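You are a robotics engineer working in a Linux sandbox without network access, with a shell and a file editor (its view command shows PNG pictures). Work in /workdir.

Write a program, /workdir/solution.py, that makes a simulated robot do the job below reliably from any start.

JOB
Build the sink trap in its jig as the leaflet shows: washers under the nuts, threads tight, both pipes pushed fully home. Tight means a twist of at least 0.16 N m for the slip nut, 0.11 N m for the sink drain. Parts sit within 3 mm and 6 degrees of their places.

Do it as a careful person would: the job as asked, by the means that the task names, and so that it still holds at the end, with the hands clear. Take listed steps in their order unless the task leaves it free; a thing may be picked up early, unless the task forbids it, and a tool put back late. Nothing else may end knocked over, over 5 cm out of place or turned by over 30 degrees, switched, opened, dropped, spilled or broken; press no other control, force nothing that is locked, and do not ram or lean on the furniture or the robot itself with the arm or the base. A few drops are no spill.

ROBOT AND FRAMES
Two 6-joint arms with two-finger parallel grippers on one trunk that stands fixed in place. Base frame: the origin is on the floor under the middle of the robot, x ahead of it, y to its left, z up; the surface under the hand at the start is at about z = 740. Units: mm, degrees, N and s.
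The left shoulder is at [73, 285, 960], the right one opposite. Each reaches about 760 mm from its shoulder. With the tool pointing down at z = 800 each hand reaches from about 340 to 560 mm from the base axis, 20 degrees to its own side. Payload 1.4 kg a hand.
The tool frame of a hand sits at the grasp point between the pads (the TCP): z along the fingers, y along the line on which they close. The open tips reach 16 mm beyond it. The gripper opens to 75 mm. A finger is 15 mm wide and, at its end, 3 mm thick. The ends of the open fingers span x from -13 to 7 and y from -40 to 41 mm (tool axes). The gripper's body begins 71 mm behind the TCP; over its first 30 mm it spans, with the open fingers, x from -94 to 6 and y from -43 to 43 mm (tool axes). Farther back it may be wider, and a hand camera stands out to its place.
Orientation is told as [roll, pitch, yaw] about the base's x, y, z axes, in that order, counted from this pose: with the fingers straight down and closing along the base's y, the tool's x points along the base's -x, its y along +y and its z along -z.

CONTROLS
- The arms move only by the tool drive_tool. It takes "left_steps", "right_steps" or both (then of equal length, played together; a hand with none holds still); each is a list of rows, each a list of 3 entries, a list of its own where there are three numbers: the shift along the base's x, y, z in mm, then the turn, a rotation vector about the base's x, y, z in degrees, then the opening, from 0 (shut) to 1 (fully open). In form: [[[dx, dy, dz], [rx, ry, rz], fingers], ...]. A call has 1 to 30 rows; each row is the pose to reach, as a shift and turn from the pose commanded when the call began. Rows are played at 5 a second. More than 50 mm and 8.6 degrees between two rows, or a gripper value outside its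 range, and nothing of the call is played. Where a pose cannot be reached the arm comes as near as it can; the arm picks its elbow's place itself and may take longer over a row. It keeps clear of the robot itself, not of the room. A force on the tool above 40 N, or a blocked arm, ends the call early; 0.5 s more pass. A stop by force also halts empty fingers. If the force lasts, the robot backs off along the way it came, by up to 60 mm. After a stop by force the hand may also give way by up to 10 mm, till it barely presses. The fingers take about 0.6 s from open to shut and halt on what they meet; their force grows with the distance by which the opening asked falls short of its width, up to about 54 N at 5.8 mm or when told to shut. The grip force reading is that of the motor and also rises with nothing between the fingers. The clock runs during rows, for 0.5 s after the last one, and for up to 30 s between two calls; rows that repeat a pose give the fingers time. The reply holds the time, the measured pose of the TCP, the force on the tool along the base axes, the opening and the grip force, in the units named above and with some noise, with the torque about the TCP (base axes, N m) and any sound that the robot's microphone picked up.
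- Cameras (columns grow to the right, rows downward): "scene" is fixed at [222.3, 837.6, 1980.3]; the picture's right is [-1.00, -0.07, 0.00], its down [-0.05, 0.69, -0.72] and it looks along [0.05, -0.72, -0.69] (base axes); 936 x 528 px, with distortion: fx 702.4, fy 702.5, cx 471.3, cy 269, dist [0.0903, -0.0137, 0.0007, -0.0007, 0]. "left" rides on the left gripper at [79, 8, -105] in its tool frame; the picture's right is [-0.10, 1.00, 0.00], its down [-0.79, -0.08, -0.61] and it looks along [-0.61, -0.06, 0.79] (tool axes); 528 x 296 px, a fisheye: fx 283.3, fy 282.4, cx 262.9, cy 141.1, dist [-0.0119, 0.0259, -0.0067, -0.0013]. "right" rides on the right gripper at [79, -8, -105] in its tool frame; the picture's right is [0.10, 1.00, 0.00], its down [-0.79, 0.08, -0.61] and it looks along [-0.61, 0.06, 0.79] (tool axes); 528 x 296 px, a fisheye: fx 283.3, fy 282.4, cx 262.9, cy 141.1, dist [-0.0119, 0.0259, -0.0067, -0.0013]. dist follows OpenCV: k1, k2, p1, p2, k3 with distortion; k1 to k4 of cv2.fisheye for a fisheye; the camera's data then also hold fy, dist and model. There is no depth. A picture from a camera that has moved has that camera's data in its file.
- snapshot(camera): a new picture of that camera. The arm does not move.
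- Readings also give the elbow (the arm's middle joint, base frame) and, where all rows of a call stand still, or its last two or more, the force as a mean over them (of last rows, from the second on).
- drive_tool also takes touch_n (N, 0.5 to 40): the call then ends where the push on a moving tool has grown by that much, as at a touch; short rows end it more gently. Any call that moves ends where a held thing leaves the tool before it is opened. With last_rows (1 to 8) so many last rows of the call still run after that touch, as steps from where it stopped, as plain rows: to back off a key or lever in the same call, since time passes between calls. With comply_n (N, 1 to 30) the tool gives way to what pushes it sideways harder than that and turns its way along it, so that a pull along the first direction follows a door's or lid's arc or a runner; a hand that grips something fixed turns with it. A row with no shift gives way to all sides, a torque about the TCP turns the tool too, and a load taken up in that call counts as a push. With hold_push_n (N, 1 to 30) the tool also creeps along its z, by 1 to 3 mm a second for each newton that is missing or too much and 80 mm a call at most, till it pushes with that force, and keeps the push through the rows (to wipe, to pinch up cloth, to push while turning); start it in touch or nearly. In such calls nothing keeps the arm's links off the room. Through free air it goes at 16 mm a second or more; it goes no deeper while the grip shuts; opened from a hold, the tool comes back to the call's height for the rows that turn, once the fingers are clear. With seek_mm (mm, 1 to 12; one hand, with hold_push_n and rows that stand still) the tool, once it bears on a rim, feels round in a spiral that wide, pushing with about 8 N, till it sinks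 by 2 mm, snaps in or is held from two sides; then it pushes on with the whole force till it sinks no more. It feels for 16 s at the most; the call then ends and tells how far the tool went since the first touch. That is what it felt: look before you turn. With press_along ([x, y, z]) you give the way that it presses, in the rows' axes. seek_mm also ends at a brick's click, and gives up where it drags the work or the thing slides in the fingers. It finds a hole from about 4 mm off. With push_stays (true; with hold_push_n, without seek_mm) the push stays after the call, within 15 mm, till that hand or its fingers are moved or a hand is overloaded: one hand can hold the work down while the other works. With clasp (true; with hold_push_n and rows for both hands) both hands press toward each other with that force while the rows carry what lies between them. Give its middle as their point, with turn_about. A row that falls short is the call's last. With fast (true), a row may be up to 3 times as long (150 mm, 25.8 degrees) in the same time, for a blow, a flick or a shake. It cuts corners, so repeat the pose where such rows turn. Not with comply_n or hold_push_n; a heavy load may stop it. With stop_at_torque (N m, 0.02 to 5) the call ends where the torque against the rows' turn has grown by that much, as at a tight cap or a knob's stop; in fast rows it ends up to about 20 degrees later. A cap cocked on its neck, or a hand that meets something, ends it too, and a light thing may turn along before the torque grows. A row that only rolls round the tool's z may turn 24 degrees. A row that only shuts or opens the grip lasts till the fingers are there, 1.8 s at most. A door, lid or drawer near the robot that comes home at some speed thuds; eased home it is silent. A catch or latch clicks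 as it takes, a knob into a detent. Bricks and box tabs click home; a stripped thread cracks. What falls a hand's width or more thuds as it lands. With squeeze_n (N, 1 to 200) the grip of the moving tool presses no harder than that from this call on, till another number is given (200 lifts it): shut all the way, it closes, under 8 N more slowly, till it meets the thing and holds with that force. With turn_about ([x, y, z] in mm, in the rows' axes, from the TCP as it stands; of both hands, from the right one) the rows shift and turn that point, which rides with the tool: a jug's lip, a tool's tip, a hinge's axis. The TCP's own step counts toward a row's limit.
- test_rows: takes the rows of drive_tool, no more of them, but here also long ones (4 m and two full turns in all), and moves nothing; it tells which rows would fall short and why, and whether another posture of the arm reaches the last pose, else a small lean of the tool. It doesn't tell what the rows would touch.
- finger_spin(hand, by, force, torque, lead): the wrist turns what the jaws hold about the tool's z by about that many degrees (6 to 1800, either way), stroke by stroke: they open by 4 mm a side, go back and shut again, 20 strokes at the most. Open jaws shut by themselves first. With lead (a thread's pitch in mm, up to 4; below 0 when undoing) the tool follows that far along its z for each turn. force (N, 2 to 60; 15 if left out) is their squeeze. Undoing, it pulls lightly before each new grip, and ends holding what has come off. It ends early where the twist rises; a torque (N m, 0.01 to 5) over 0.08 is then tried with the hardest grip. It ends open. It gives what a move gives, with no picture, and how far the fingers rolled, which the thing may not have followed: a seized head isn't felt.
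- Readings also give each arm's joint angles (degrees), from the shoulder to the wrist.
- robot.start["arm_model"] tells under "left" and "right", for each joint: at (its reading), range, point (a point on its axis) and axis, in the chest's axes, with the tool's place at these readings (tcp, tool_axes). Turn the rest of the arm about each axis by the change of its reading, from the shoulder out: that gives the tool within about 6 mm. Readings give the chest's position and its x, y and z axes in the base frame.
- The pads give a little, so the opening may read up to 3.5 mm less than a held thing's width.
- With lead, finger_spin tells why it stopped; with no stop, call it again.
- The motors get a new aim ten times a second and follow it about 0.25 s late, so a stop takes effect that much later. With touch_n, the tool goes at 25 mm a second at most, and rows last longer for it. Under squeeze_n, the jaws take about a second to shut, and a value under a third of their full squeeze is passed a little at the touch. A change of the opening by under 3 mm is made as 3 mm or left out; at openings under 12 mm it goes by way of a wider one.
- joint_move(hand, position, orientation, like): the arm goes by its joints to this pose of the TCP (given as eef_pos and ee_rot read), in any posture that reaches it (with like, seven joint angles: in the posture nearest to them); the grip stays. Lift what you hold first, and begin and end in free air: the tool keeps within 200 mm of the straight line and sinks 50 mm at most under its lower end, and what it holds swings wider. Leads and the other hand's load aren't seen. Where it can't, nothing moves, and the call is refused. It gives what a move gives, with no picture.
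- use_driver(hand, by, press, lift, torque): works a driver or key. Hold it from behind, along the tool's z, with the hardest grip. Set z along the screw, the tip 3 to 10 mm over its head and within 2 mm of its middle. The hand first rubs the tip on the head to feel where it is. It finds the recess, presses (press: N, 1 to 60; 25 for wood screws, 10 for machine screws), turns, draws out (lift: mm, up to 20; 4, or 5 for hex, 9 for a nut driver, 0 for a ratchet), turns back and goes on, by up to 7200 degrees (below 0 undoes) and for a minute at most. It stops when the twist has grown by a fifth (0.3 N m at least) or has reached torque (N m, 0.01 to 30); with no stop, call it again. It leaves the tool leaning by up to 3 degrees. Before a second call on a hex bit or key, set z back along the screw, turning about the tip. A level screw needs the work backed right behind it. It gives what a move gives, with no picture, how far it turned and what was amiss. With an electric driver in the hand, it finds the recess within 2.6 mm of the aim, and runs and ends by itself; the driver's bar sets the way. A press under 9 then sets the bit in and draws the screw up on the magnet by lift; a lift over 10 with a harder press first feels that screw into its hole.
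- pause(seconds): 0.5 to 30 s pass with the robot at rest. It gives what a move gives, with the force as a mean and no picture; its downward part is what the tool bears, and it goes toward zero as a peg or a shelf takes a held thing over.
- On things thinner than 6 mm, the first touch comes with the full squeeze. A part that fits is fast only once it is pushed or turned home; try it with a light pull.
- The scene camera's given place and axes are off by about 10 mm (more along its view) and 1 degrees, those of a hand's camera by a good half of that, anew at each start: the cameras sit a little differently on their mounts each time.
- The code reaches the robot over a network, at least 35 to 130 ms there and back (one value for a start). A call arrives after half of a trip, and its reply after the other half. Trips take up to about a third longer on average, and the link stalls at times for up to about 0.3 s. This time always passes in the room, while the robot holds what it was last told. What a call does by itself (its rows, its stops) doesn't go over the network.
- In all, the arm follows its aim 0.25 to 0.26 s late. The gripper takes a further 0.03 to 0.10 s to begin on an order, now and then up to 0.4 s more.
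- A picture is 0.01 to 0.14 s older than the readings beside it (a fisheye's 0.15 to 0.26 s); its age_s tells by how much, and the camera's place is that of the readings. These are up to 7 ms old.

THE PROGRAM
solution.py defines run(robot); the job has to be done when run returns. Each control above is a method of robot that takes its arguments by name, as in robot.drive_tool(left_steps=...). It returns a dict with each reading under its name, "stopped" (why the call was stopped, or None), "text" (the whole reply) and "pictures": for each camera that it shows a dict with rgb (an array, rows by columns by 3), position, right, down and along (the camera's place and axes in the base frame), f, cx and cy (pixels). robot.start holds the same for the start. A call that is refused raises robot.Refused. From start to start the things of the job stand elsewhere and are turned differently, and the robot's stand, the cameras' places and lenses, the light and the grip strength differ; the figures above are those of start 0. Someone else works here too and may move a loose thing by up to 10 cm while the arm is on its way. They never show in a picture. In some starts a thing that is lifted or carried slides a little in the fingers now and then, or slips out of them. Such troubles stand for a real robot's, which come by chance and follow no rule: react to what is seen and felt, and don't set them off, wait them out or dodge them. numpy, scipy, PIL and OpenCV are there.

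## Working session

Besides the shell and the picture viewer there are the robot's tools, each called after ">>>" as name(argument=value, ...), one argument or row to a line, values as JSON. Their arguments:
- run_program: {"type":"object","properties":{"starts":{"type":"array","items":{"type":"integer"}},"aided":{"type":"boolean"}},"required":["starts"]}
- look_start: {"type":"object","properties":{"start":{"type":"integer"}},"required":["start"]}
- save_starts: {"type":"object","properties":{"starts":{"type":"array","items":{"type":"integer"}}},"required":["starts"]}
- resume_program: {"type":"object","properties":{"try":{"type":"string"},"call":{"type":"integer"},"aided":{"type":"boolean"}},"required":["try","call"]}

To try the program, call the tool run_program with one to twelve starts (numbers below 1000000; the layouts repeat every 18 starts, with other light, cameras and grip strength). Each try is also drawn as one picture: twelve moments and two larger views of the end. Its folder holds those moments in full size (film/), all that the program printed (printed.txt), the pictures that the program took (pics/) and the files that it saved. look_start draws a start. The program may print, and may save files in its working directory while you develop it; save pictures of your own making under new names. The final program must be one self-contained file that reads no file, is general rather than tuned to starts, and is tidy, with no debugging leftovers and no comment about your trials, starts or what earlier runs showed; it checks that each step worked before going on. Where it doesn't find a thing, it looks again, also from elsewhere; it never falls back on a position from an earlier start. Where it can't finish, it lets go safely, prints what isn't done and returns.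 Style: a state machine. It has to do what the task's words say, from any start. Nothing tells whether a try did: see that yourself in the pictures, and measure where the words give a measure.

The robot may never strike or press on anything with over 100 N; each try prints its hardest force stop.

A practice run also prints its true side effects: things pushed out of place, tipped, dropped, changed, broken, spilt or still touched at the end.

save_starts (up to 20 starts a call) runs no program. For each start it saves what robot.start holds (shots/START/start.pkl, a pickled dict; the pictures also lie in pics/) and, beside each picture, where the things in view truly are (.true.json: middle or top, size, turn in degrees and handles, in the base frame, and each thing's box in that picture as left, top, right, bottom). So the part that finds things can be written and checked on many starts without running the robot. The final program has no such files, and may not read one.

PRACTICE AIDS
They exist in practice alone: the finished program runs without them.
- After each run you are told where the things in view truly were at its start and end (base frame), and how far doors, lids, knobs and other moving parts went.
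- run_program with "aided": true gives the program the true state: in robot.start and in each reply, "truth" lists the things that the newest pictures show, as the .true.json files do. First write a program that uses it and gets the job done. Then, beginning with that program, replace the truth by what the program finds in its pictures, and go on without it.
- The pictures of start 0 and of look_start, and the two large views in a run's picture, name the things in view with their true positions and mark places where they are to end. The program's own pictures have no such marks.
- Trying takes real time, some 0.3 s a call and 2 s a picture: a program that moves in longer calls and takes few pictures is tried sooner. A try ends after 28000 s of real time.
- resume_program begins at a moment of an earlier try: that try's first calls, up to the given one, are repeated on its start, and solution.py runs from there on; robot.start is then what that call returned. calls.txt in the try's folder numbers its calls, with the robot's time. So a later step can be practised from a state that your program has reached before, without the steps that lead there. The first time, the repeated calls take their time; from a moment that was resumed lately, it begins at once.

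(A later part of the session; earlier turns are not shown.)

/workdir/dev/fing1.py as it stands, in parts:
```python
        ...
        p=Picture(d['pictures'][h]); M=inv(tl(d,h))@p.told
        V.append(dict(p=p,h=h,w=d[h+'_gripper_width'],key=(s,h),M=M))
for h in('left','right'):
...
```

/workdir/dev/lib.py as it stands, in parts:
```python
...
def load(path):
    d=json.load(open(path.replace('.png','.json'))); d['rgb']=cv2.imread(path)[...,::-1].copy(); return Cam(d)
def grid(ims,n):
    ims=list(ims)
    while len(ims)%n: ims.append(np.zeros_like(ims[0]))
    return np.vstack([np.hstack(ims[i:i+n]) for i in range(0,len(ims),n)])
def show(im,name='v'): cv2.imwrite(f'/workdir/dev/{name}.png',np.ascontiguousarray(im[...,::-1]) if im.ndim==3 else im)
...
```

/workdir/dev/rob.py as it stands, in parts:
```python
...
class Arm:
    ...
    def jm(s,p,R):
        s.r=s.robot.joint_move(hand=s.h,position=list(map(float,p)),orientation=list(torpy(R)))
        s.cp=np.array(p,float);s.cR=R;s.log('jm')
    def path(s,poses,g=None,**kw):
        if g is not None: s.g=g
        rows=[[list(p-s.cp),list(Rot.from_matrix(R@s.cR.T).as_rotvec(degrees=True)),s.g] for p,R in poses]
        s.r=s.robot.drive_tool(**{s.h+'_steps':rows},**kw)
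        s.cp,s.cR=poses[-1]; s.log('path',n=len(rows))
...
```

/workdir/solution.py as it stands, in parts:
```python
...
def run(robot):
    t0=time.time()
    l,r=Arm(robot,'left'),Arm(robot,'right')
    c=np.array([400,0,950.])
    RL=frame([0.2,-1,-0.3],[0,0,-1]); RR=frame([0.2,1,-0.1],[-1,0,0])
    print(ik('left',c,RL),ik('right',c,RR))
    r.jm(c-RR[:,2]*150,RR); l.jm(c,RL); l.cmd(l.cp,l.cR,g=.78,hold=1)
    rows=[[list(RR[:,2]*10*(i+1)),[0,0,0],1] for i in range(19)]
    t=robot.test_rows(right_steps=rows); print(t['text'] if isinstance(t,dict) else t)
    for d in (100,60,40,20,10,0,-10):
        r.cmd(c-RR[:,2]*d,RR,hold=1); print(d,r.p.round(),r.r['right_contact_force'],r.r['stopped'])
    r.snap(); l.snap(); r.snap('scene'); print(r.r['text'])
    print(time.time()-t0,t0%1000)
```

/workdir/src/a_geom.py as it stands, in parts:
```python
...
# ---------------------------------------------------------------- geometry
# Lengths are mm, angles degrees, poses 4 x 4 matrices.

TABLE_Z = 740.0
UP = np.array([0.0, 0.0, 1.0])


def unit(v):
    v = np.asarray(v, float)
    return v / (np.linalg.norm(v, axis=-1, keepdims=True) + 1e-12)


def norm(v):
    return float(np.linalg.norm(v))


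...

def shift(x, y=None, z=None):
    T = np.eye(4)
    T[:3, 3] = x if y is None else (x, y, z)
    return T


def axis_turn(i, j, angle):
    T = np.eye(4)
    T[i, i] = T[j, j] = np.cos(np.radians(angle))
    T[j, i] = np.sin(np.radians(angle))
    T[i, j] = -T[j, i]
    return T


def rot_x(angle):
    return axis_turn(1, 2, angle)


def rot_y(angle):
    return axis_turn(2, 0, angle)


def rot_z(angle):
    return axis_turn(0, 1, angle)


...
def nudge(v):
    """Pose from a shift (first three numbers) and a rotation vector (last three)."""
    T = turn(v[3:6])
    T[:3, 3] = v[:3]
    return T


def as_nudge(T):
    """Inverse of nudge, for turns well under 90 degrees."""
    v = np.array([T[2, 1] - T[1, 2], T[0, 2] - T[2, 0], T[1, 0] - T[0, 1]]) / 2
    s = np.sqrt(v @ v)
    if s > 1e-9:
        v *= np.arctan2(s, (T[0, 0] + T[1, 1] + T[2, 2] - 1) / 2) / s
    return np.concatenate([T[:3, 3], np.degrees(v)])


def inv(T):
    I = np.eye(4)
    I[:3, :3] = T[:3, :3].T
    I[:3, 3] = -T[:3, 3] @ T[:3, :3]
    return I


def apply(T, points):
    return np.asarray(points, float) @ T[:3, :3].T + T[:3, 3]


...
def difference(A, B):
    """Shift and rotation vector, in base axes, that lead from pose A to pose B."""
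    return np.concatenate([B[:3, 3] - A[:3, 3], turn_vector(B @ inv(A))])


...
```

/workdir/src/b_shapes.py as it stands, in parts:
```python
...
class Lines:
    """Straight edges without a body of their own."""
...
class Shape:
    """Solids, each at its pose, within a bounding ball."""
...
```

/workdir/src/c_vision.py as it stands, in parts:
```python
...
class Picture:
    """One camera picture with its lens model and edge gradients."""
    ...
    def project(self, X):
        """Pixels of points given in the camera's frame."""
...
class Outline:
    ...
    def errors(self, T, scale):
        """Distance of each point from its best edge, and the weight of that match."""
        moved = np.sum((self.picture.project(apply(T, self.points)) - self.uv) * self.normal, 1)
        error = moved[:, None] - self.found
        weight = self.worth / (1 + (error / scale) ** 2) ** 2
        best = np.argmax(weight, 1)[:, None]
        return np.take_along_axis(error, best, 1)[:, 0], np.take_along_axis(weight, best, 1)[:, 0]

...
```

```bash
cd /workdir/src; python3 - <<'E'
s=open('a_geom.py').read()
s=s.replace('''def shift(x, y=None, z=None):
    T = np.eye(4)
    T[:3, 3] = x if y is None else (x, y, z)
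    return T


def axis_turn(i, j, angle):
    T = np.eye(4)
    T[i, i] = T[j, j] = np.cos(np.radians(angle))
    T[j, i] = np.sin(np.radians(angle))
    T[i, j] = -T[j, i]
    return T
''','''def identities(shape):
    T = np.empty(shape + (4, 4))
    T[...] = IDENTITY
    return T


def shift(x, y=None, z=None):
    v = np.asarray(x if y is None else (x, y, z), float)
    T = identities(v.shape[:-1])
    T[..., :3, 3] = v
    return T


def axis_turn(i, j, angle):
    angle = np.radians(angle)
    T = identities(np.shape(angle))
    T[..., i, i] = T[..., j, j] = np.cos(angle)
    T[..., j, i] = np.sin(angle)
    T[..., i, j] = -T[..., j, i]
    return T
''')
s=s.replace('''# Lengths are mm, angles degrees, poses 4 x 4 matrices.''','''# Lengths are mm, angles degrees, poses 4 x 4 matrices (or stacks of them).''')
s=s.replace('''UP = np.array([0.0, 0.0, 1.0])
''','''UP = np.array([0.0, 0.0, 1.0])
IDENTITY = np.eye(4)
''')
s=s.replace('''    v = np.array([T[2, 1] - T[1, 2], T[0, 2] - T[2, 0], T[1, 0] - T[0, 1]]) / 2
    s = np.sqrt(v @ v)
    if s > 1e-9:
        v *= np.arctan2(s, (T[0, 0] + T[1, 1] + T[2, 2] - 1) / 2) / s
    return np.concatenate([T[:3, 3], np.degrees(v)])


def inv(T):
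    I = np.eye(4)
    I[:3, :3] = T[:3, :3].T
    I[:3, 3] = -T[:3, 3] @ T[:3, :3]
    return I


def apply(T, points):
    return np.asarray(points, float) @ T[:3, :3].T + T[:3, 3]
''','''    v = (T[..., [2, 0, 1], [1, 2, 0]] - T[..., [1, 2, 0], [2, 0, 1]]) / 2
    sine = np.sqrt(np.sum(v * v, -1)) + 1e-12
    angle = np.degrees(np.arctan2(sine, (T[..., 0, 0] + T[..., 1, 1] + T[..., 2, 2] - 1) / 2))
    return np.concatenate([T[..., :3, 3], v * (angle / sine)[..., None]], -1)


def inv(T):
    back = identities(T.shape[:-2])
    back[..., :3, :3] = T[..., :3, :3].swapaxes(-1, -2)
    back[..., :3, 3:] = -back[..., :3, :3] @ T[..., :3, 3:]
    return back


def apply(T, points):
    """Points moved by one pose, or a list of points moved by each pose of a stack."""
    return np.asarray(points, float) @ T[..., :3, :3].swapaxes(-1, -2) + (T[:3, 3] if T.ndim == 2 else T[..., None, :3, 3])
''')
open('a_geom.py','w').write(s)
E
cat > e_kin.py <<'E'


# ---------------------------------------------------------------- arm kinematics

TOOL_DOWN = np.diag([-1.0, 1.0, -1.0, 1.0])
JOINT_LOW = np.array([-148.0, -88.0, 22.0, -88.0, 3.0, -118.0])
JOINT_HIGH = np.array([173.0, 118.0, 175.0, 88.0, 177.0, 118.0])
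WRIST_TO_TCP = np.array([44.0, 0.0, 166.3])
UPPER_ARM, FOREARM, WRIST_LINK = 264.0, np.array([-60.0, 0.0, 245.0]), 74.0
DEAD_BAND = np.array([0.25, 1.25, 0.85, 0.7, 0.7, 0.5])
STIFFNESS = np.radians([80.0, 80.0, 80.0, 10.0, 10.0, 10.0])  # N m per degree


class Kinematics:
    """One arm's links. side is +1 for the right arm and -1 for its mirror image, the left one."""

    def __init__(self, side):
        self.side = side
        self.base = np.array([60.0, -300.0 * side, 960.0])

    def frames(self, q):
        s, q = self.side, np.moveaxis(np.asarray(q, float), -1, 0)
        F = [shift(self.base) @ rot_z(s * q[0])]
        for link in (shift(20, 0, 0) @ rot_y(q[1]), shift(0, 0, UPPER_ARM) @ rot_y(q[2]), shift(FOREARM) @ rot_y(q[3]),
                     shift(0, 0, WRIST_LINK) @ rot_x(s * (q[4] - 90)), rot_z(s * q[5]), shift(WRIST_TO_TCP)):
            F.append(F[-1] @ link)
        return F

    def tool(self, q):
        return self.frames(q)[-1]

    def axes(self, F):
        signs = (self.side, 1, 1, 1, self.side, self.side)
        return [sign * f[..., :3, column] for f, sign, column in zip(F, signs, (2, 1, 1, 1, 0, 2))]

    def jacobian(self, q, point):
        """Shift of a point that rides with the tool (mm) and turn of the tool (degrees) for each degree of each joint."""
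        F = self.frames(q)
        axes = np.array(self.axes(F))
        return np.hstack([np.radians(np.cross(axes, point - np.array([f[:3, 3] for f in F[:6]]))), axes]).T

    def gravity(self, q):
        """Rough torque of the arm's weight on each joint, N m."""
        F = self.frames(q)
        masses = ((1, 1.3, (0, 0, 132, 1)), (2, 1.0, (-50, 0, 130, 1)), (3, 0.45, (0, 0, 55, 1)), (5, 1.0, (10, 0, 60, 1)))
        middles = [(k, mass, F[k] @ middle) for k, mass, middle in masses]
        torques = []
        for j, axis in enumerate(self.axes(F)):
            moment = sum(mass * (middle - F[j][..., 3]) for k, mass, middle in middles if k >= j)
            torques.append(9.81e-3 * (axis[..., 1] * moment[..., 0] - axis[..., 0] * moment[..., 1]))
        return np.stack(torques, -1)

    def joints(self, T):
        """Joint angles for tool poses; a pose too far away gives a stretched elbow, beyond its range."""
        s = self.side
        wrist = T[..., :3, 3] - T[..., :3, :3] @ WRIST_TO_TCP - self.base
        azimuth = np.degrees(np.arctan2(wrist[..., 1], wrist[..., 0]))
        M = rot_z(-azimuth) @ T
        sway = np.degrees(np.arcsin(np.clip(-M[..., 1, 2], -1, 1)))
        pitch = (np.degrees(np.arctan2(M[..., 0, 2], M[..., 2, 2])) + 60) % 360 - 60
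        roll = np.degrees(np.arctan2(M[..., 1, 0], M[..., 1, 1]))
        r = np.hypot(wrist[..., 0], wrist[..., 1]) - 20 - WRIST_LINK * np.sin(np.radians(pitch))
        z = wrist[..., 2] - WRIST_LINK * np.cos(np.radians(pitch))
        a, b = UPPER_ARM, norm(FOREARM)
        cosine = (r * r + z * z - a * a - b * b) / (2 * a * b)
        bend = np.arccos(np.clip(cosine, -1, 1))
        shoulder = np.degrees(np.arctan2(r, z) - np.arctan2(b * np.sin(bend), a + b * np.cos(bend)))
        elbow = np.degrees(bend + np.arctan2(-FOREARM[0], FOREARM[2])) - 100 * np.maximum(cosine - 1, 0)
        return np.stack([s * azimuth, shoulder, elbow, pitch - shoulder - elbow, 90 + s * sway, s * roll], -1)


def joint_margin(q):
    return np.minimum(q - JOINT_LOW, JOINT_HIGH - q).min(-1)


# How an arm truly stands differs from its readings by joint offsets, by sag and by the play of its gears.
ARM_ERROR_SPREAD = np.array([2.5] * 6 + [0.001, 0.05, 0.1, 0.4, 0.4, 0.001] + [0.06] * 6)


def arm_bends(errors, gravity, lean):
    sag = errors[6:12] + [0, 0.06, 0, 0.4, 0.3, 0]
    return errors[:6] + sag * (gravity - [0, 9, 5, 0, 0, 0]) - (0.06 + errors[12:]) * lean
E
cat > d_hand.py <<'E'


# ---------------------------------------------------------------- the gripper
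# Finger points are (x, u, z) in the tool's frame, with u counted outward from the pad.

FULL_OPENING = 75.0
FINGER_TIP = [(-17.6, 0.5, 1.9), (-4.4, 0.1, 14.5), (7.4, 0.5, 16.0), (6.5, 3.0, 14.5), (6.65, 7.65, -12.5)]
FINGER_EDGES = {-1: [(-46.6, 1.9, -35.6)] + FINGER_TIP + [(6.4, 23.7, -50.1), (3.8, 25.7, -63.0)],
                1: [(-55.2, 1.8, -46.2)] + FINGER_TIP + [(7.1, 24.7, -55.1), (6.8, 25.0, -62.0)]}
SLIDER_EDGES = ([(7.25, -8.0, -64.9), (7.25, -33.0, -64.9)], [(3.3, -35.3, -65.1), (1.5, -35.3, -71.7)])
FINGER_BALLS = np.array([  # x, u, z, radius
    (5.3, 1.6, 14.3, 1.7), (1.0, 1.6, 14.0, 1.7), (-3.2, 1.6, 13.3, 1.7),
    (4.8, 2.1, 9.5, 2.2), (-1.5, 2.1, 9.0, 2.2), (-7.5, 2.1, 8.0, 2.2),
    (4.3, 2.7, 3.0, 2.7), (-5.0, 2.7, 2.5, 2.7), (-14.0, 2.7, 1.5, 2.7),
    (3.6, 3.5, -5.0, 3.5), (-8.0, 3.5, -5.0, 3.5), (-19.0, 3.5, -5.5, 3.5),
    (2.5, 4.6, -15.0, 4.7), (-11.0, 4.6, -15.0, 4.7), (-25.0, 4.6, -15.0, 4.7),
    (0.5, 7.0, -27.0, 7.5), (-16.0, 7.0, -27.0, 7.5), (-32.0, 7.0, -27.0, 7.5),
    (-2.0, 10.5, -41.0, 10.5), (-21.0, 10.5, -41.0, 10.5), (-40.0, 10.5, -41.0, 10.5),
    (-3.0, 14.0, -57.0, 14.0), (-29.0, 14.0, -57.0, 14.0), (-55.0, 14.0, -57.0, 14.0), (-78.0, 13.0, -68.0, 15.0)])
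BODY_BALLS = np.array([(x, y, -78.0, 17.0) for x in (-82, -56, -30, -4) for y in (-32, -11, 11, 32)]
                      + [(-44, 0, -105, 36), (-44, 0, -135, 36), (15, 0, -118, 15), (42, 0, -118, 14), (62, 0, -116, 14)])


def finger_points(points, side, finger, opening):
    P = np.array(points, float)
    P[..., 1] = side * finger * (P[..., 1] + opening / 2)
    return P


def nominal_seat(side):
    """The hand camera's pose in the tool's frame, as designed."""
    return shift(79, -8 * side, -105) @ rot_z(90 - 5.8 * side) @ rot_x(-37.7)


def finger_shape(side, opening):
    lines = [finger_points(FINGER_EDGES[finger], side, finger, opening) for finger in (-1, 1)]
    lines += [finger_points(edge, side, -1, opening) for edge in SLIDER_EDGES]
    return Shape([Lines(*map(list, lines))], (0, 0, -20), 1.0)


def hand_blocks(side, opening):
    """Corners of convex blocks that cover what the hand's own camera sees of it."""
    blocks = [[(x, y, z) for x in (-94, 9) for y in (-47, 47) for z in (-71, -100)],
              finger_points([(x, u, z) for x in (-15, 7.5) for u in (-35.5, 25) for z in (-64.8, -80)], side, -1, opening),
              finger_points([(x, u, z) for x in (-94, -70) for u in (-35.5, 25) for z in (-64.8, -80)], side, 1, opening)]
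    for finger, edge in FINGER_EDGES.items():
        blocks.append(finger_points(FINGER_TIP, side, finger, opening))
        upper = edge[:2] + edge[5:] + [(-70, 2, -63), (-70, 25, -63), (7, 25, -72), (7, 3, -63)]
        blocks.append(finger_points(upper, side, finger, opening))
    return [np.array(block, float) for block in blocks]


def hand_balls(side, opening):
    """Balls (x, y, z, radius) that cover the gripper and its camera."""
    fingers = [finger_points(FINGER_BALLS, side, finger, opening) for finger in (-1, 1)]
    return np.vstack(fingers + [BODY_BALLS, [(83, -8 * side, -110, 24)]])
E
cd ../dev; python3 - <<'E'
from core import *
for side,v in ((-1,[79.19,7.92,-103.98,-28.45,-31.37,91.77]),(1,[78.97,-7.76,-105.14,-30.58,-27.73,81.1])):
    M=nudge(np.array(v)); print(M, Rotation.from_matrix(M[:3,:3]).as_euler('ZXZ',degrees=True)); print(as_nudge(inv(nominal_seat(side))@M))
E
```

```text
[[  -0.1    -0.79   -0.61   79.19]
 [   1.     -0.08   -0.06    7.92]
 [  -0.     -0.61    0.79 -103.98]
 [   0.      0.      0.      1.  ]] [ -84.41   37.75 -179.99]
[-0.1  -0.77  0.7  -0.05  0.13 -0.16]
[[   0.1    -0.79   -0.61   78.97]
 [   1.      0.08    0.06   -7.76]
 [  -0.     -0.61    0.79 -105.14]
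 [   0.      0.      0.      1.  ]] [ -95.59   37.76 -180.  ]
[ 0.24  0.13 -0.08 -0.06 -0.13  0.17]
```

```bash
cd /workdir/dev; sed -i 's/rot_z(90 - 5.8 \* side) @ rot_x(-37.7)/rot_z(90 - 5.6 * side) @ rot_x(-37.75)/' ../src/d_hand.py; python3 - <<'E'
from core import *
K={'left':Kinematics(-1),'right':Kinematics(1)}
def tl(d,h):
    T=np.eye(4); T[:3,:3]=Rotation.from_euler('xyz',d[h+'_ee_rot'],degrees=True).as_matrix()@TOOL_DOWN[:3,:3]; T[:3,3]=d[h+'_eef_pos']; return T
j6=lambda j:np.delete(j,2)
for s in (0,1,2,3,4,22):
    d=pickle.load(open(f'../shots/{s}/start.pkl','rb'))
    for h in K:
        T=K[h].tool(j6(d[h+'_joint angles'])); print(s,h,difference(T,tl(d,h)),as_nudge(inv(nominal_seat(K[h].side))@inv(T)@Picture(d['pictures'][h]).told))
L=pickle.load(open('../runs/007_start4/log.pkl','rb'))
for h in K:
    a=np.array([difference(K[h].tool(j6(l['r'][h+'_joint angles'])),tl(l['r'],h)) for l in L if l['h']==h]); print(a.mean(0),a.std(0))
    a=np.array([as_nudge(inv(nominal_seat(K[h].side))@inv(tl(l['r'],h))@Picture(l['pic']).told) for l in L if l['h']==h and l['kind']=='snap']); print(a.mean(0),a.std(0))
print({k:v for k,v in L[-1]['pic'].items() if k!='rgb'})
E
```

```text
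0 left [ 0.21  0.11  0.07  0.02  0.06 -0.  ] [ 0.68 -0.41  0.5  -0.01  0.09  0.04]
0 right [ 0.29  0.21 -0.32  0.07  0.06 -0.  ] [-0.05  0.44  0.47 -0.01  0.11  0.08]
1 left [ 0.03 -0.04  0.32 -0.04 -0.03  0.  ] [-0.82 -1.33  0.   -0.09  0.01 -0.03]
1 right [ 0.06  0.25 -0.16 -0.04  0.03 -0.  ] [ 0.93 -0.09 -0.29 -0.07  0.01 -0.04]
2 left [-0.14 -0.09  0.07 -0.04  0.06 -0.  ] [-0.53 -0.01  0.77  0.05  0.09 -0.02]
2 right [-0.43  0.05  0.01  0.09  0.1  -0.  ] [-0.2  -0.65 -0.71  0.08  0.08  0.09]
3 left [ 0.35 -0.05  0.18  0.08 -0.1   0.  ] [ 0.6  -0.32  0.74  0.03 -0.05 -0.01]
3 right [ 0.08 -0.43  0.27 -0.05 -0.07  0.  ] [-0.22  0.44 -0.33  0.03 -0.15 -0.11]
4 left [ 0.03  0.11  0.19 -0.01 -0.05 -0.  ] [ 0.11 -0.03  1.01  0.03 -0.06 -0.08]
4 right [ 0.13 -0.1   0.26 -0.06 -0.11 -0.  ] [-0.4   0.22 -0.6  -0.02 -0.1  -0.14]
22 left [-0.06 -0.01  0.05 -0.    0.02 -0.  ] [ 0.52 -0.62  0.7  -0.02 -0.08 -0.08]
22 right [-0.03 -0.26 -0.06  0.05  0.06 -0.  ] [-0.32  0.45  4.21  0.01 -0.05 -0.01]
[ 0.02 -0.06 -0.02 -0.01 -0.   -0.  ] [0.22 0.21 0.26 0.04 0.06 0.05]
[-0.08 -0.55  1.08  0.04  0.01 -0.11] [0.55 0.36 0.38 0.07 0.06 0.05]
[-0.04  0.   -0.03 -0.    0.    0.  ] [0.24 0.23 0.25 0.04 0.05 0.05]
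[-0.21  0.1  -0.48  0.07  0.02 -0.06] [0.24 0.24 0.29 0.06 0.05 0.06]
{'position': array([ 304.3, -235.6, 1151.3]), 'right': array([-0.99,  0.13, -0.09]), 'down': array([-0.09,  0.05,  1.  ]), 'along': array([ 0.13,  0.99, -0.04]), 'f': 283.3, 'cx': 262.9, 'cy': 141.1, 'fy': 282.4, 'dist': array([-0.01,  0.03, -0.01, -0.  ]), 'model': 'fisheye', 'age_s': 0.208}
```

```bash
cd /workdir/dev; python3 - <<'E'
from core import *
import matplotlib; 
E
python3 - <<'E'
import sys; sys.path.insert(0,'/workdir/dev')
from core import *
K={'left':Kinematics(-1),'right':Kinematics(1)}
L=pickle.load(open('../runs/006_start4/log.pkl','rb'))
for h in K:
    M=[l for l in L if l['h']==h]; rows=[]; prev=None
    for i,l in enumerate(M):
        if l['kind']=='snap':
            if prev is not None: rows.append((l['cq']-l['q'],np.sign(l['q']-prev['q'])*(abs(l['q']-prev['q'])>3),K[h].gravity(l['q']),l['q']))
            prev=l
    lag,s,G,q=map(np.array,zip(*rows))
    for j in range(6):
        m=(s[:,j]!=0)&(np.sign(lag[:,j])==s[:,j]); y=lag[m,j]; out=[]
        for A in (np.c_[s[m,j],np.ones(m.sum())],np.c_[s[m,j],np.ones(m.sum()),s[m,j]*abs(G[m,j]),G[m,j]]):
            x=np.linalg.lstsq(A,y,rcond=None)[0]; out.append((x,round((y-A@x).std(),2)))
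        print(h,j,m.sum(),(s[:,j]!=0).sum(),out,G[:,j].mean().round(1),G[:,j].std().round(1))
L=pickle.load(open('../runs/007_start4/log.pkl','rb'))
for l in L:
    if l.get('tag')=='small' and l['h']=='left': print(l['cq']-l['q'], l['q'])
E
```

```text
left 0 13 16 [(array([ 0.19, -0.02]), np.float64(0.07)), (array([ 0.19, -0.02,  0.  ,  0.  ]), np.float64(0.07))] 0.0 0.0
left 1 11 13 [(array([1.1 , 0.07]), np.float64(0.24)), (array([-0.11, -0.17,  0.13,  0.02]), np.float64(0.18))] 9.0 1.3
left 2 9 15 [(array([ 0.81, -0.28]), np.float64(0.26)), (array([-3.64,  4.36,  0.86, -0.9 ]), np.float64(0.22))] 5.1 0.1
left 3 11 15 [(array([ 0.77, -0.06]), np.float64(0.31)), (array([ 0.51,  0.07,  0.64, -0.12]), np.float64(0.29))] 0.3 0.2
left 4 17 17 [(array([0.66, 0.03]), np.float64(0.14)), (array([0.53, 0.03, 1.43, 0.4 ]), np.float64(0.11))] 0.0 0.1
left 5 18 18 [(array([ 0.55, -0.12]), np.float64(0.13)), (array([  0.6 ,  -0.1 , -42.26,  14.07]), np.float64(0.12))] -0.0 0.0
right 0 15 15 [(array([0.15, 0.02]), np.float64(0.12)), (array([0.15, 0.02, 0.  , 0.  ]), np.float64(0.12))] 0.0 0.0
right 1 14 16 [(array([1.38, 0.08]), np.float64(0.28)), (array([-0.03, -0.53,  0.14,  0.04]), np.float64(0.26))] 10.2 1.4
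right 2 15 17 [(array([ 1.03, -0.37]), np.float64(0.42)), (array([13.3 , -4.1 , -2.31,  0.68]), np.float64(0.26))] 5.3 0.1
right 3 14 16 [(array([0.85, 0.08]), np.float64(0.27)), (array([ 0.83,  0.79, -0.31, -1.25]), np.float64(0.19))] 0.6 0.2
right 4 16 16 [(array([0.8 , 0.06]), np.float64(0.17)), (array([ 0.71,  0.03, -1.44, -2.36]), np.float64(0.14))] -0.0 0.1
right 5 16 16 [(array([0.63, 0.05]), np.float64(0.09)), (array([  0.66,   0.05, -36.39,  -9.02]), np.float64(0.09))] -0.0 0.0
[-6.64  6.92  3.11 -3.93 -2.63 -4.86] [  1.9  -9.6 113.7  54.4  92.    0.5]
[-6.64  6.42  3.21 -4.23 -2.63 -4.96] [  2.   -9.  113.7  54.8  92.1   0.7]
[-6.54  6.52  3.11 -4.13 -2.53 -4.96] [  2.   -9.  113.9  54.8  92.1   0.8]
[-6.44  6.52  3.21 -4.23 -2.43 -4.76] [  2.   -8.9 113.9  55.   92.1   0.7]
[-6.34  6.42  3.31 -4.33 -2.33 -4.76] [  2.   -8.7 113.9  55.2  92.1   0.8]
[-6.34  6.52  3.41 -4.23 -2.23 -4.76] [  2.1  -8.7 113.9  55.2  92.1   0.9]
[-6.24  6.52  3.51 -4.23 -2.13 -4.66] [  2.1  -8.6 113.9  55.3  92.1   0.9]
[-6.14  6.52  3.51 -4.23 -2.03 -4.76] [  2.2  -8.4 114.1  55.5  92.2   1.2]
[-6.64  6.42  3.61 -4.23 -2.23 -4.76] [  2.9  -8.1 114.2  55.7  92.6   1.4]
[-6.44  6.32  3.81 -4.43 -2.13 -4.86] [  2.9  -7.8 114.2  56.1  92.7   1.7]
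[-6.24  6.52  3.61 -4.53 -1.93 -4.66] [  2.9  -7.8 114.6  56.4  92.7   1.7]
[-6.84  5.12  2.01 -5.73 -3.33 -5.66] [  2.   -7.9 114.7  56.1  92.6   1.2]
[-6.74  5.02  1.81 -5.33 -3.43 -5.16] [  1.7  -8.  114.7  55.5  92.5   0.5]
[-6.64  5.02  1.61 -5.33 -3.63 -5.36] [  1.4  -8.2 114.7  55.3  92.5   0.5]
[-6.84  5.12  1.61 -5.33 -3.73 -5.36] [  1.4  -8.5 114.5  55.1  92.4   0.3]
[-6.94  5.02  1.71 -5.33 -3.83 -5.26] [  1.3  -8.6 114.2  54.9  92.3   0. ]
[-6.84  5.02  1.51 -5.33 -4.03 -5.46] [  1.   -8.8 114.2  54.7  92.3   0. ]
[-6.94  4.82  1.81 -5.43 -4.13 -5.46] [  0.9  -8.8 113.7  54.6  92.2  -0.2]
[-6.84  4.72  2.01 -5.53 -4.13 -5.26] [  0.6  -8.9 113.3  54.5  92.   -0.6]
[-6.74  4.92  1.81 -5.03 -4.03 -5.06] [  0.3  -9.3 113.3  53.8  91.7  -1. ]
[-6.94  4.72  2.11 -5.13 -4.13 -5.16] [  0.3  -9.3 112.8  53.7  91.6  -1.1]
[-6.74  4.52  2.01 -5.13 -4.03 -5.06] [ -0.1  -9.3 112.7  53.5  91.3  -1.4]Traceback (most recent call last):
  File "<stdin>", line 2, in <module>
ModuleNotFoundError: No module named 'matplotlib'
```

```bash
cd /workdir/src; cat > f_arm.py <<'E'


# ---------------------------------------------------------------- moving an arm

HOME = np.array([0.0, -12.0, 97.0, 70.0, 90.0, 0.0])
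JOINT_SETS = np.array([[(k >> j) & 1 for j in range(6)] for k in range(64)], float)


class Trouble(Exception):
    """A step did not work out; the message says how."""


class Arm:
    """One arm. Its joints stick within a dead band round their command, so it is commanded joint by joint."""
    JERK_ON, JERK_BACK = np.array([0.22, 0.12, 0.12, 0.11, 0.09, 0.09]), np.array([0.25, 0.33, 0.33, 0.26, 0.18, 0.18])

    def __init__(self, robot, name, arms):
        self.robot, self.name, self.arms = robot, name, arms
        self.side = 1 if name == 'right' else -1
        self.links = Kinematics(self.side)
        self.errors = np.zeros(len(ARM_ERROR_SPREAD))
        self.seat = nominal_seat(self.side)
        self.fingers, self.squeeze = 1.0, 200.0
        self.held = None
        self.extra_lag = {-1: np.zeros(6), 1: np.zeros(6)}
        self.way = np.zeros(6)
        self.read(robot.start)
        self.command, self.in_step = self.q, False

    @property
    def other(self):
        return next(arm for arm in self.arms if arm is not self)

    def read(self, reply):
        told = shift(reply[self.name + '_eef_pos'])
        told[:3, :3] = Rotation.from_euler('xyz', reply[self.name + '_ee_rot'], degrees=True).as_matrix()
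        self.q = np.delete(np.array(reply[self.name + '_joint angles'], float), 2)
        miss = difference(self.links.tool(self.q), told @ TOOL_DOWN) / [0.05, 0.05, 0.05, 0.03, 0.03, 0.03]
        J = self.links.jacobian(self.q, told[:3, 3]) / np.array([0.05, 0.05, 0.05, 0.03, 0.03, 0.03])[:, None]
        self.q = self.q + np.linalg.solve(J.T @ J + np.eye(6) / 0.03 ** 2, J.T @ miss)
        self.opening = float(reply[self.name + '_gripper_width'])
        self.force = np.array(reply[self.name + '_contact_force'], float)

    def call(self, control, **arguments):
        reply = getattr(self.robot, control)(**arguments)
        for arm in self.arms:
            arm.read(reply)
        return reply

    # -- where the hand is

    def lean(self):
        return np.clip(2 * (self.command - self.q) / DEAD_BAND, -1, 1)

    def true_joints(self, q, lean=0.0):
        return q + arm_bends(self.errors, self.links.gravity(q), lean)

    def tool(self):
        return self.links.tool(self.true_joints(self.q, self.lean()))

    def joints_for(self, T):
        """The readings at which the tool has the pose T."""
        q = self.links.joints(T)
        return q - arm_bends(self.errors, self.links.gravity(q), 0.0)

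    def look(self):
        picture = HandPicture(self.robot.snapshot(camera=self.name)['pictures'][self.name], self)
        picture.place()
        return picture

    # -- commands

    def lag(self, q, way):
        """How far the command runs ahead of joints that move the given way."""
        band = np.array([0.18, 0.13 * max(self.links.gravity(q)[1], 4.0), 0.9, 0.72, 0.68, 0.55])
        extra = np.where(way > 0, self.extra_lag[1], self.extra_lag[-1])
        return way * band + [0, 0.07, -0.3, 0, 0, 0] + np.abs(way) * extra

    def rows_to(self, commands, pace):
        rows = [self.command]
        for command in commands:
            command = np.clip(command, JOINT_LOW, JOINT_HIGH)
            probe = self.links.tool(np.linspace(rows[-1], command, 9))
            steps = as_nudge(inv(probe[:-1]) @ probe[1:])
            count = 8 * max(np.linalg.norm(steps[:, :3], axis=1).max() / 42, np.linalg.norm(steps[:, 3:], axis=1).max() / 7.8,
                            np.abs(command - rows[-1]).max() / 80) / pace
            rows += list(np.linspace(rows[-1], command, int(count) + 2)[1:])
        return rows[1:]

    def play(self, commands, pace=1.0, rest=1, **options):
        """Run through joint commands. Returns why the robot stopped early, or None."""
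        rows = self.rows_to(list(commands) + [commands[-1]] * rest, pace)
        while rows:
            batch, rows = rows[:30], rows[30:]
            origin = self.links.tool(self.command)
            steps = [difference(origin, T) for T in self.links.tool(np.array(batch))]
            steps = [[step[:3].tolist(), step[3:].tolist(), self.fingers] for step in steps]
            reply = self.call('drive_tool', squeeze_n=self.squeeze, **{self.name + '_steps': steps}, **options)
            self.command = batch[-1]
            stopped = reply['stopped'] or next((key for key in reply if 'out of reach' in key), None)
            if stopped:
                self.command, self.in_step, self.way = self.q, False, np.zeros(6)
                return stopped
        return None

    def jump(self, q):
        """Go by the robot's own joint move, after which the command is known exactly."""
        T = self.links.tool(q)
        angles = Rotation.from_matrix((T @ TOOL_DOWN)[:3, :3]).as_euler('xyz', degrees=True)
        reply = self.call('joint_move', hand=self.name, position=T[:3, 3].tolist(), orientation=angles.tolist(),
                          like=np.insert(q, 2, 0.0).tolist())
        self.command, self.in_step = (self.q, False) if reply['stopped'] else (np.array(q, float), True)

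    def follow(self, path, pace=1.0, rest=1, load=0.0, **options):
        """Take the joints along a path, leading each one by its lag. load is added to every command."""
        commands, here, command, way = [], self.q, self.command, self.way
        for q in path:
            moving = np.abs(q - here) > 0.15
            way = np.where(moving, np.sign(q - here), way)
            command = np.where(moving, q + self.lag(q, way) + load, command)
            here = np.where(moving, q, here)
            commands.append(command)
        self.way = way
        return self.play(commands, pace, rest, **options)

    def step(self, change):
        """Move the joints by a small change and learn their lag from how they answer."""
        before, way = self.q, np.sign(change)
        lead = self.command - self.q
        expected = self.lag(self.q, way)
        loaded = (way == self.way) & (way * (lead - expected) > -0.45)
        self.way = np.where(way != 0, way, self.way)
        stopped = self.play([np.where(way == 0, self.command, self.q + change + np.where(loaded, lead, expected - 0.1 * way))])
        if not stopped:
            surprise = np.clip(self.command - self.q - self.lag(self.q, way), -0.5, 0.5)
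            for sign in (-1, 1):
                moved = (way == sign) & (sign * (self.q - before) > 0.1)
                self.extra_lag[sign] = np.clip(self.extra_lag[sign] + 0.4 * surprise * moved, -0.8, 0.8)
        return stopped

    def best_change(self, miss, point, weights):
        """The joint changes expected to leave the least weighted miss, given that a joint that moves also jerks."""
        A, b = weights @ self.links.jacobian(self.true_joints(self.q), point), weights @ miss
        B = A * JOINT_SETS[:, None]
        changes = np.linalg.solve(B.swapaxes(1, 2) @ B + 0.02 * np.eye(6), (b @ B)[..., None])[..., 0] * JOINT_SETS
        jerk = np.where(np.sign(changes) == self.way, self.JERK_ON, self.JERK_BACK) * JOINT_SETS
        left = np.sum((changes @ A.T - b) ** 2, 1) + 0.6 * jerk ** 2 @ np.sum(A * A, 0)
        return changes[np.argmin(left)]

    def settle(self, goal, aim, tries=6):
        """Bring the tool to a pose as closely as the aim asks. Returns the weighted miss that is left."""
        for attempt in range(tries + 1):
            miss, point = aim.miss(self.tool(), goal)
            left = norm(aim.weights @ miss)
            if left < 1.0 or attempt == tries:
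                break
            change = self.best_change(miss, point, aim.weights)
            if not change.any():
                break
            if self.step(change):
                raise Trouble('the %s hand ran into something' % self.name)
        return left

    def grip(self, opening=0.0, squeeze=200.0):
        self.fingers, self.squeeze = float(np.clip(opening / FULL_OPENING, 0, 1)), squeeze
        return self.play([self.command], rest=2)


class Aim:
    """How exactly a point of the tool is to be placed: across and along an axis, in tilt and in spin about the axis."""

    def __init__(self, point=(0, 0, 0), axis=UP, across=1.0, along=1.0, tilt=1.5, spin=3.0):
        self.point = np.array(point, float)
        on = np.outer(unit(axis), unit(axis))
        self.weights = np.zeros((6, 6))
        self.weights[:3, :3] = on / along + (np.eye(3) - on) / across
        self.weights[3:, 3:] = on / spin + (np.eye(3) - on) / tilt

    def miss(self, tool, goal):
        here = tool @ shift(self.point)
        return difference(here, goal @ shift(self.point)), here[:3, 3]


class HandPicture(Picture):
    """A hand camera's picture, with the state of the arm that took it."""

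    def __init__(self, data, arm):
        super().__init__(data)
        self.arm, self.q, self.lean, self.opening = arm, arm.q, arm.lean(), arm.opening
        self.whole = self.free

    def place(self):
        """Work out the camera's pose, and which pixels the gripper covers, from the present calibration."""
        self.tool = self.arm.links.tool(self.arm.true_joints(self.q, self.lean))
        self.pose = self.tool @ self.arm.seat
        covered = np.zeros(self.whole.shape, np.uint8)
        share = np.linspace(0, 1, 7)[:, None, None]
        for block in hand_blocks(self.arm.side, self.opening):
            for corners in block[ConvexHull(block, qhull_options='QJ').simplices]:
                rim = (corners * (1 - share) + np.roll(corners, -1, 0) * share).swapaxes(0, 1).reshape(-1, 3)
                cv2.fillPoly(covered, [np.round(self.project(apply(inv(self.arm.seat), rim))).astype(np.int32)], 1)
        self.free = self.whole & (cv2.dilate(covered, np.ones((5, 5), np.uint8)) == 0)
E
cd ../dev; python3 - <<'E'
from core import *
k=Kinematics(1)
for t in (5,30):
  for r,z in ((250,1000),(280,960),(230,1000)):
    print(t,r,z,k.joints(shift(60+r,-300,z)@rot_y(-t)@TOOL_DOWN))
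print(k.tool(HOME))
E
```

```text
5 250 1000 [ 0.    0.3  99.09 75.61 90.    0.  ]
5 280 960 [  0.     6.82 101.24  66.94  90.     0.  ]
5 230 1000 [  0.    -4.03 103.27  75.76  90.     0.  ]
30 250 1000 [  0.   -22.93 120.55  52.37  90.     0.  ]
30 280 960 [  0.   -16.09 125.21  40.88  90.     0.  ]
30 230 1000 [  0.   -27.46 123.05  54.41  90.     0.  ]
[[  -0.91    0.      0.42  325.63]
 [   0.      1.      0.   -300.  ]
 [  -0.42    0.     -0.91 1062.97]
 [   0.      0.      0.      1.  ]]
```

```bash
cd /workdir; cat > dev/rec.py <<'E'
import pickle,time
class Recorder:
    def __init__(s,robot): s.robot=robot; s.start=robot.start; s.Refused=robot.Refused; s.log=[('start',{},robot.start)]
    def __getattr__(s,name):
        def f(**kw):
            r=getattr(s.robot,name)(**kw); s.log.append((name,kw,r)); return r
        return f
    def save(s,name='rec.pkl'): pickle.dump(s.log,open(name,'wb'))
class Replay:
    class Refused(Exception): pass
    def __init__(s,path): s.log=pickle.load(open(path,'rb')); s.start=s.log[0][2]; s.i=0
    def __getattr__(s,name):
        def f(**kw):
            s.i+=1
            if s.i>=len(s.log): raise EOFError
            assert s.log[s.i][0]==name,(s.i,name,s.log[s.i][0]); return s.log[s.i][2]
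        return f
E
cat > dev/survey0.py <<'E'
from core import *
def survey(robot):
    arms=[]; arms+=[Arm(robot,'left',arms),Arm(robot,'right',arms)]; pics=[]
    for a in sorted(arms,key=lambda a:abs(a.tool()[1,3])): a.jump(HOME+[-25,0,0,0,0,0])
    for a in arms:
        az=np.arange(-60,81,20) if a.side<0 else np.arange(-120,81,20)
        for k,z in enumerate(az):
            q=np.array([z,3,96,81,90,0.] if k%2 else [z,-16,112,58,90,0.])
            s=a.follow([q],rest=2)
            if s: print(s)
            pics.append(a.look())
        a.follow([HOME+[-25,0,0,0,0,0]])
    return arms,pics
E
cat > solution.py <<'E'
import sys; sys.path.insert(0,'/workdir/dev')
from survey0 import *
from rec import *
def run(robot):
    t=time.time(); r=Recorder(robot); arms,pics=survey(r); r.save(); print(time.time()-t, time.process_time())
E
```

```text
(no output)
```

>>> run_program(
  starts=[0],
)

```text
start 0: the program ran to its end; ended at 52 s after 42 calls; force stops 0; side effects: none; picture: runs/010_start0/film.png
truly, at the start (base frame, mm): trap bend middle [417.0, -285.0, 760.0], turned -140.0 degrees; slip washer middle [204.0, -555.0, 767.0], turned -137.0 degrees; slip washer middle [153.0, -603.0, 767.0], turned -137.0 degrees; wall flange middle [635.0, -175.0, 748.0], turned -111.0 degrees; tailpiece gasket middle [102.0, -651.0, 767.0], turned -137.0 degrees; drain strainer middle [144.0, -486.0, 757.0], turned 79.0 degrees; slip nut middle [355.0, -113.0, 750.0], turned 49.0 degrees; slip nut middle [630.0, -320.0, 750.0], turned 127.0 degrees; chrome tailpiece middle [344.0, -588.0, 756.0], turned 3.0 degrees; wall arm middle [-11.0, -764.0, 756.0], turned -47.0 degrees; sink drain middle [493.0, -31.0, 759.0], turned 52.0 degrees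; peg board middle [174.0, -632.0, 757.0], turned -137.0 degrees
truly, at the end (base frame, mm): trap bend middle [417.0, -285.0, 760.0], turned -140.0 degrees; slip washer middle [204.0, -555.0, 767.0], turned -137.0 degrees; slip washer middle [153.0, -603.0, 767.0], turned -137.0 degrees; wall flange middle [635.0, -175.0, 748.0], turned -111.0 degrees; tailpiece gasket middle [102.0, -651.0, 767.0], turned -137.0 degrees; drain strainer middle [144.0, -486.0, 757.0], turned 79.0 degrees; slip nut middle [355.0, -113.0, 750.0], turned 49.0 degrees; slip nut middle [630.0, -320.0, 750.0], turned 127.0 degrees; chrome tailpiece middle [344.0, -588.0, 756.0], turned 3.0 degrees; wall arm middle [-11.0, -764.0, 756.0], turned -47.0 degrees; sink drain middle [493.0, -31.0, 759.0], turned 52.0 degrees; peg board middle [174.0, -632.0, 757.0], turned -137.0 degrees; trap leaflet middle [584.0, -668.0, 873.0], turned -126.0 degrees
46.759073972702026 0.702165105
```

```bash
cd /workdir/dev; python3 - <<'E'
from survey0 import *
from rec import *
arms,pics=survey(Replay('../runs/010_start0/rec.pkl'))
ims=[]
for p in pics:
    im=p.rgb.copy(); e=cv2.morphologyEx(p.free.astype(np.uint8),cv2.MORPH_GRADIENT,np.ones((2,2),np.uint8))>0; im[e]=(255,0,0)
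    ims.append(cv2.resize(im[::-1,::-1],(352,197),interpolation=cv2.INTER_AREA))
show(grid(ims,4))
E
```

```text
(no output)
```

View /workdir/dev/v.png

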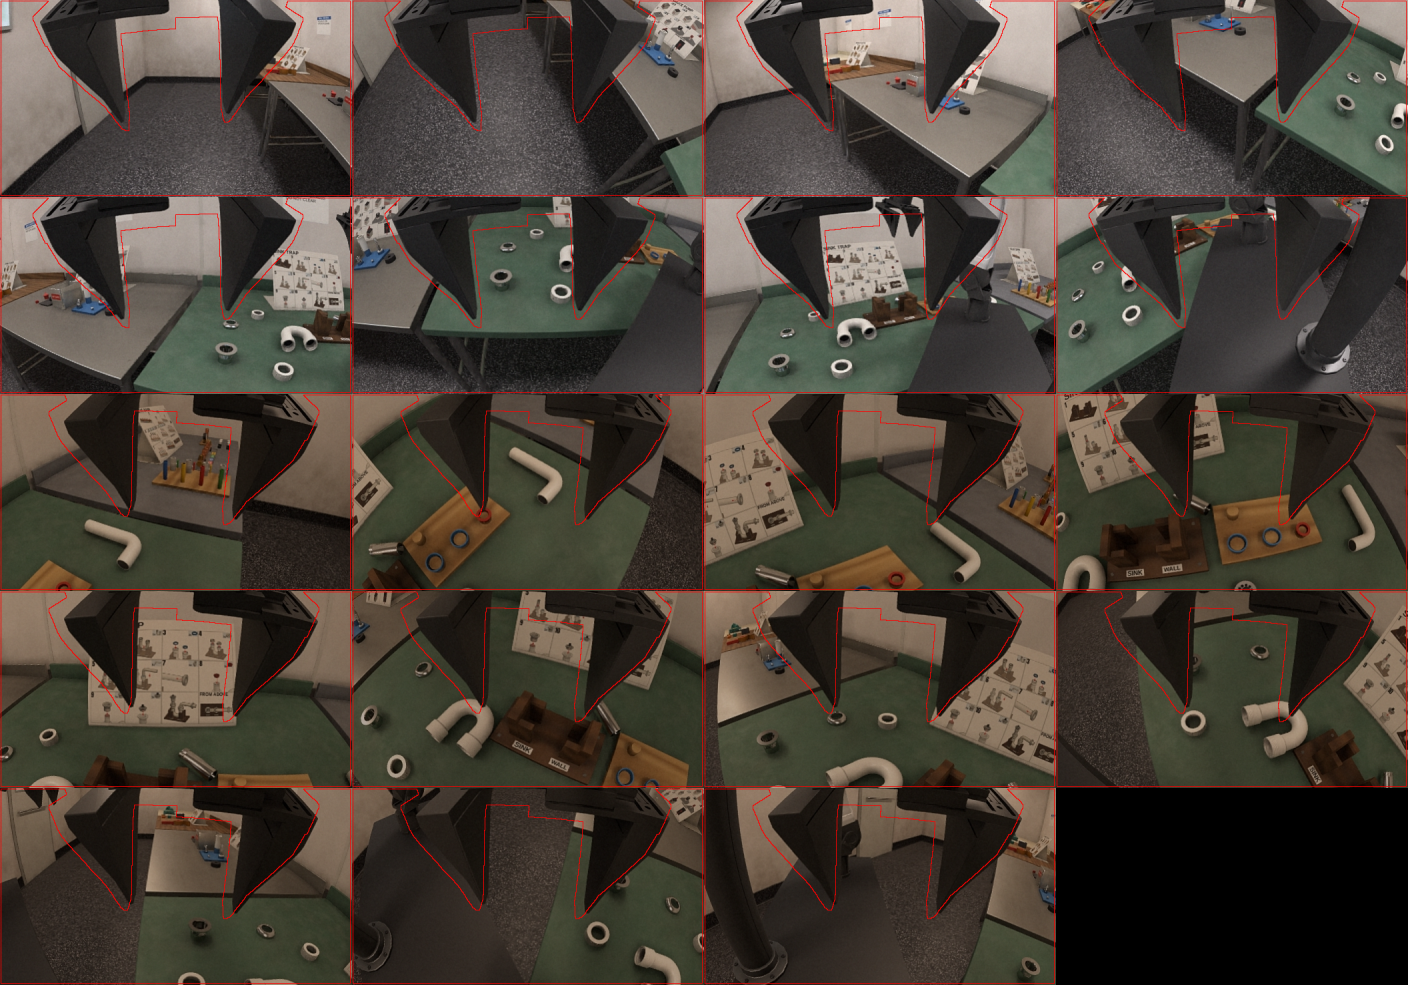

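```bash
cd /workdir; sed -i 's/np.arange(-60,81,20) if a.side<0 else np.arange(-120,81,20)/np.arange(-40,61,20) if a.side<0 else np.arange(-100,61,20)/; s/\[z,3,96,81,90,0.\] if k%2 else \[z,-16,112,58,90,0.\]/[z,-16,112,62,90,0.] if k%2 else [z,0,103,84,90,0.]/' dev/survey0.py
```

```text
(no output)
```

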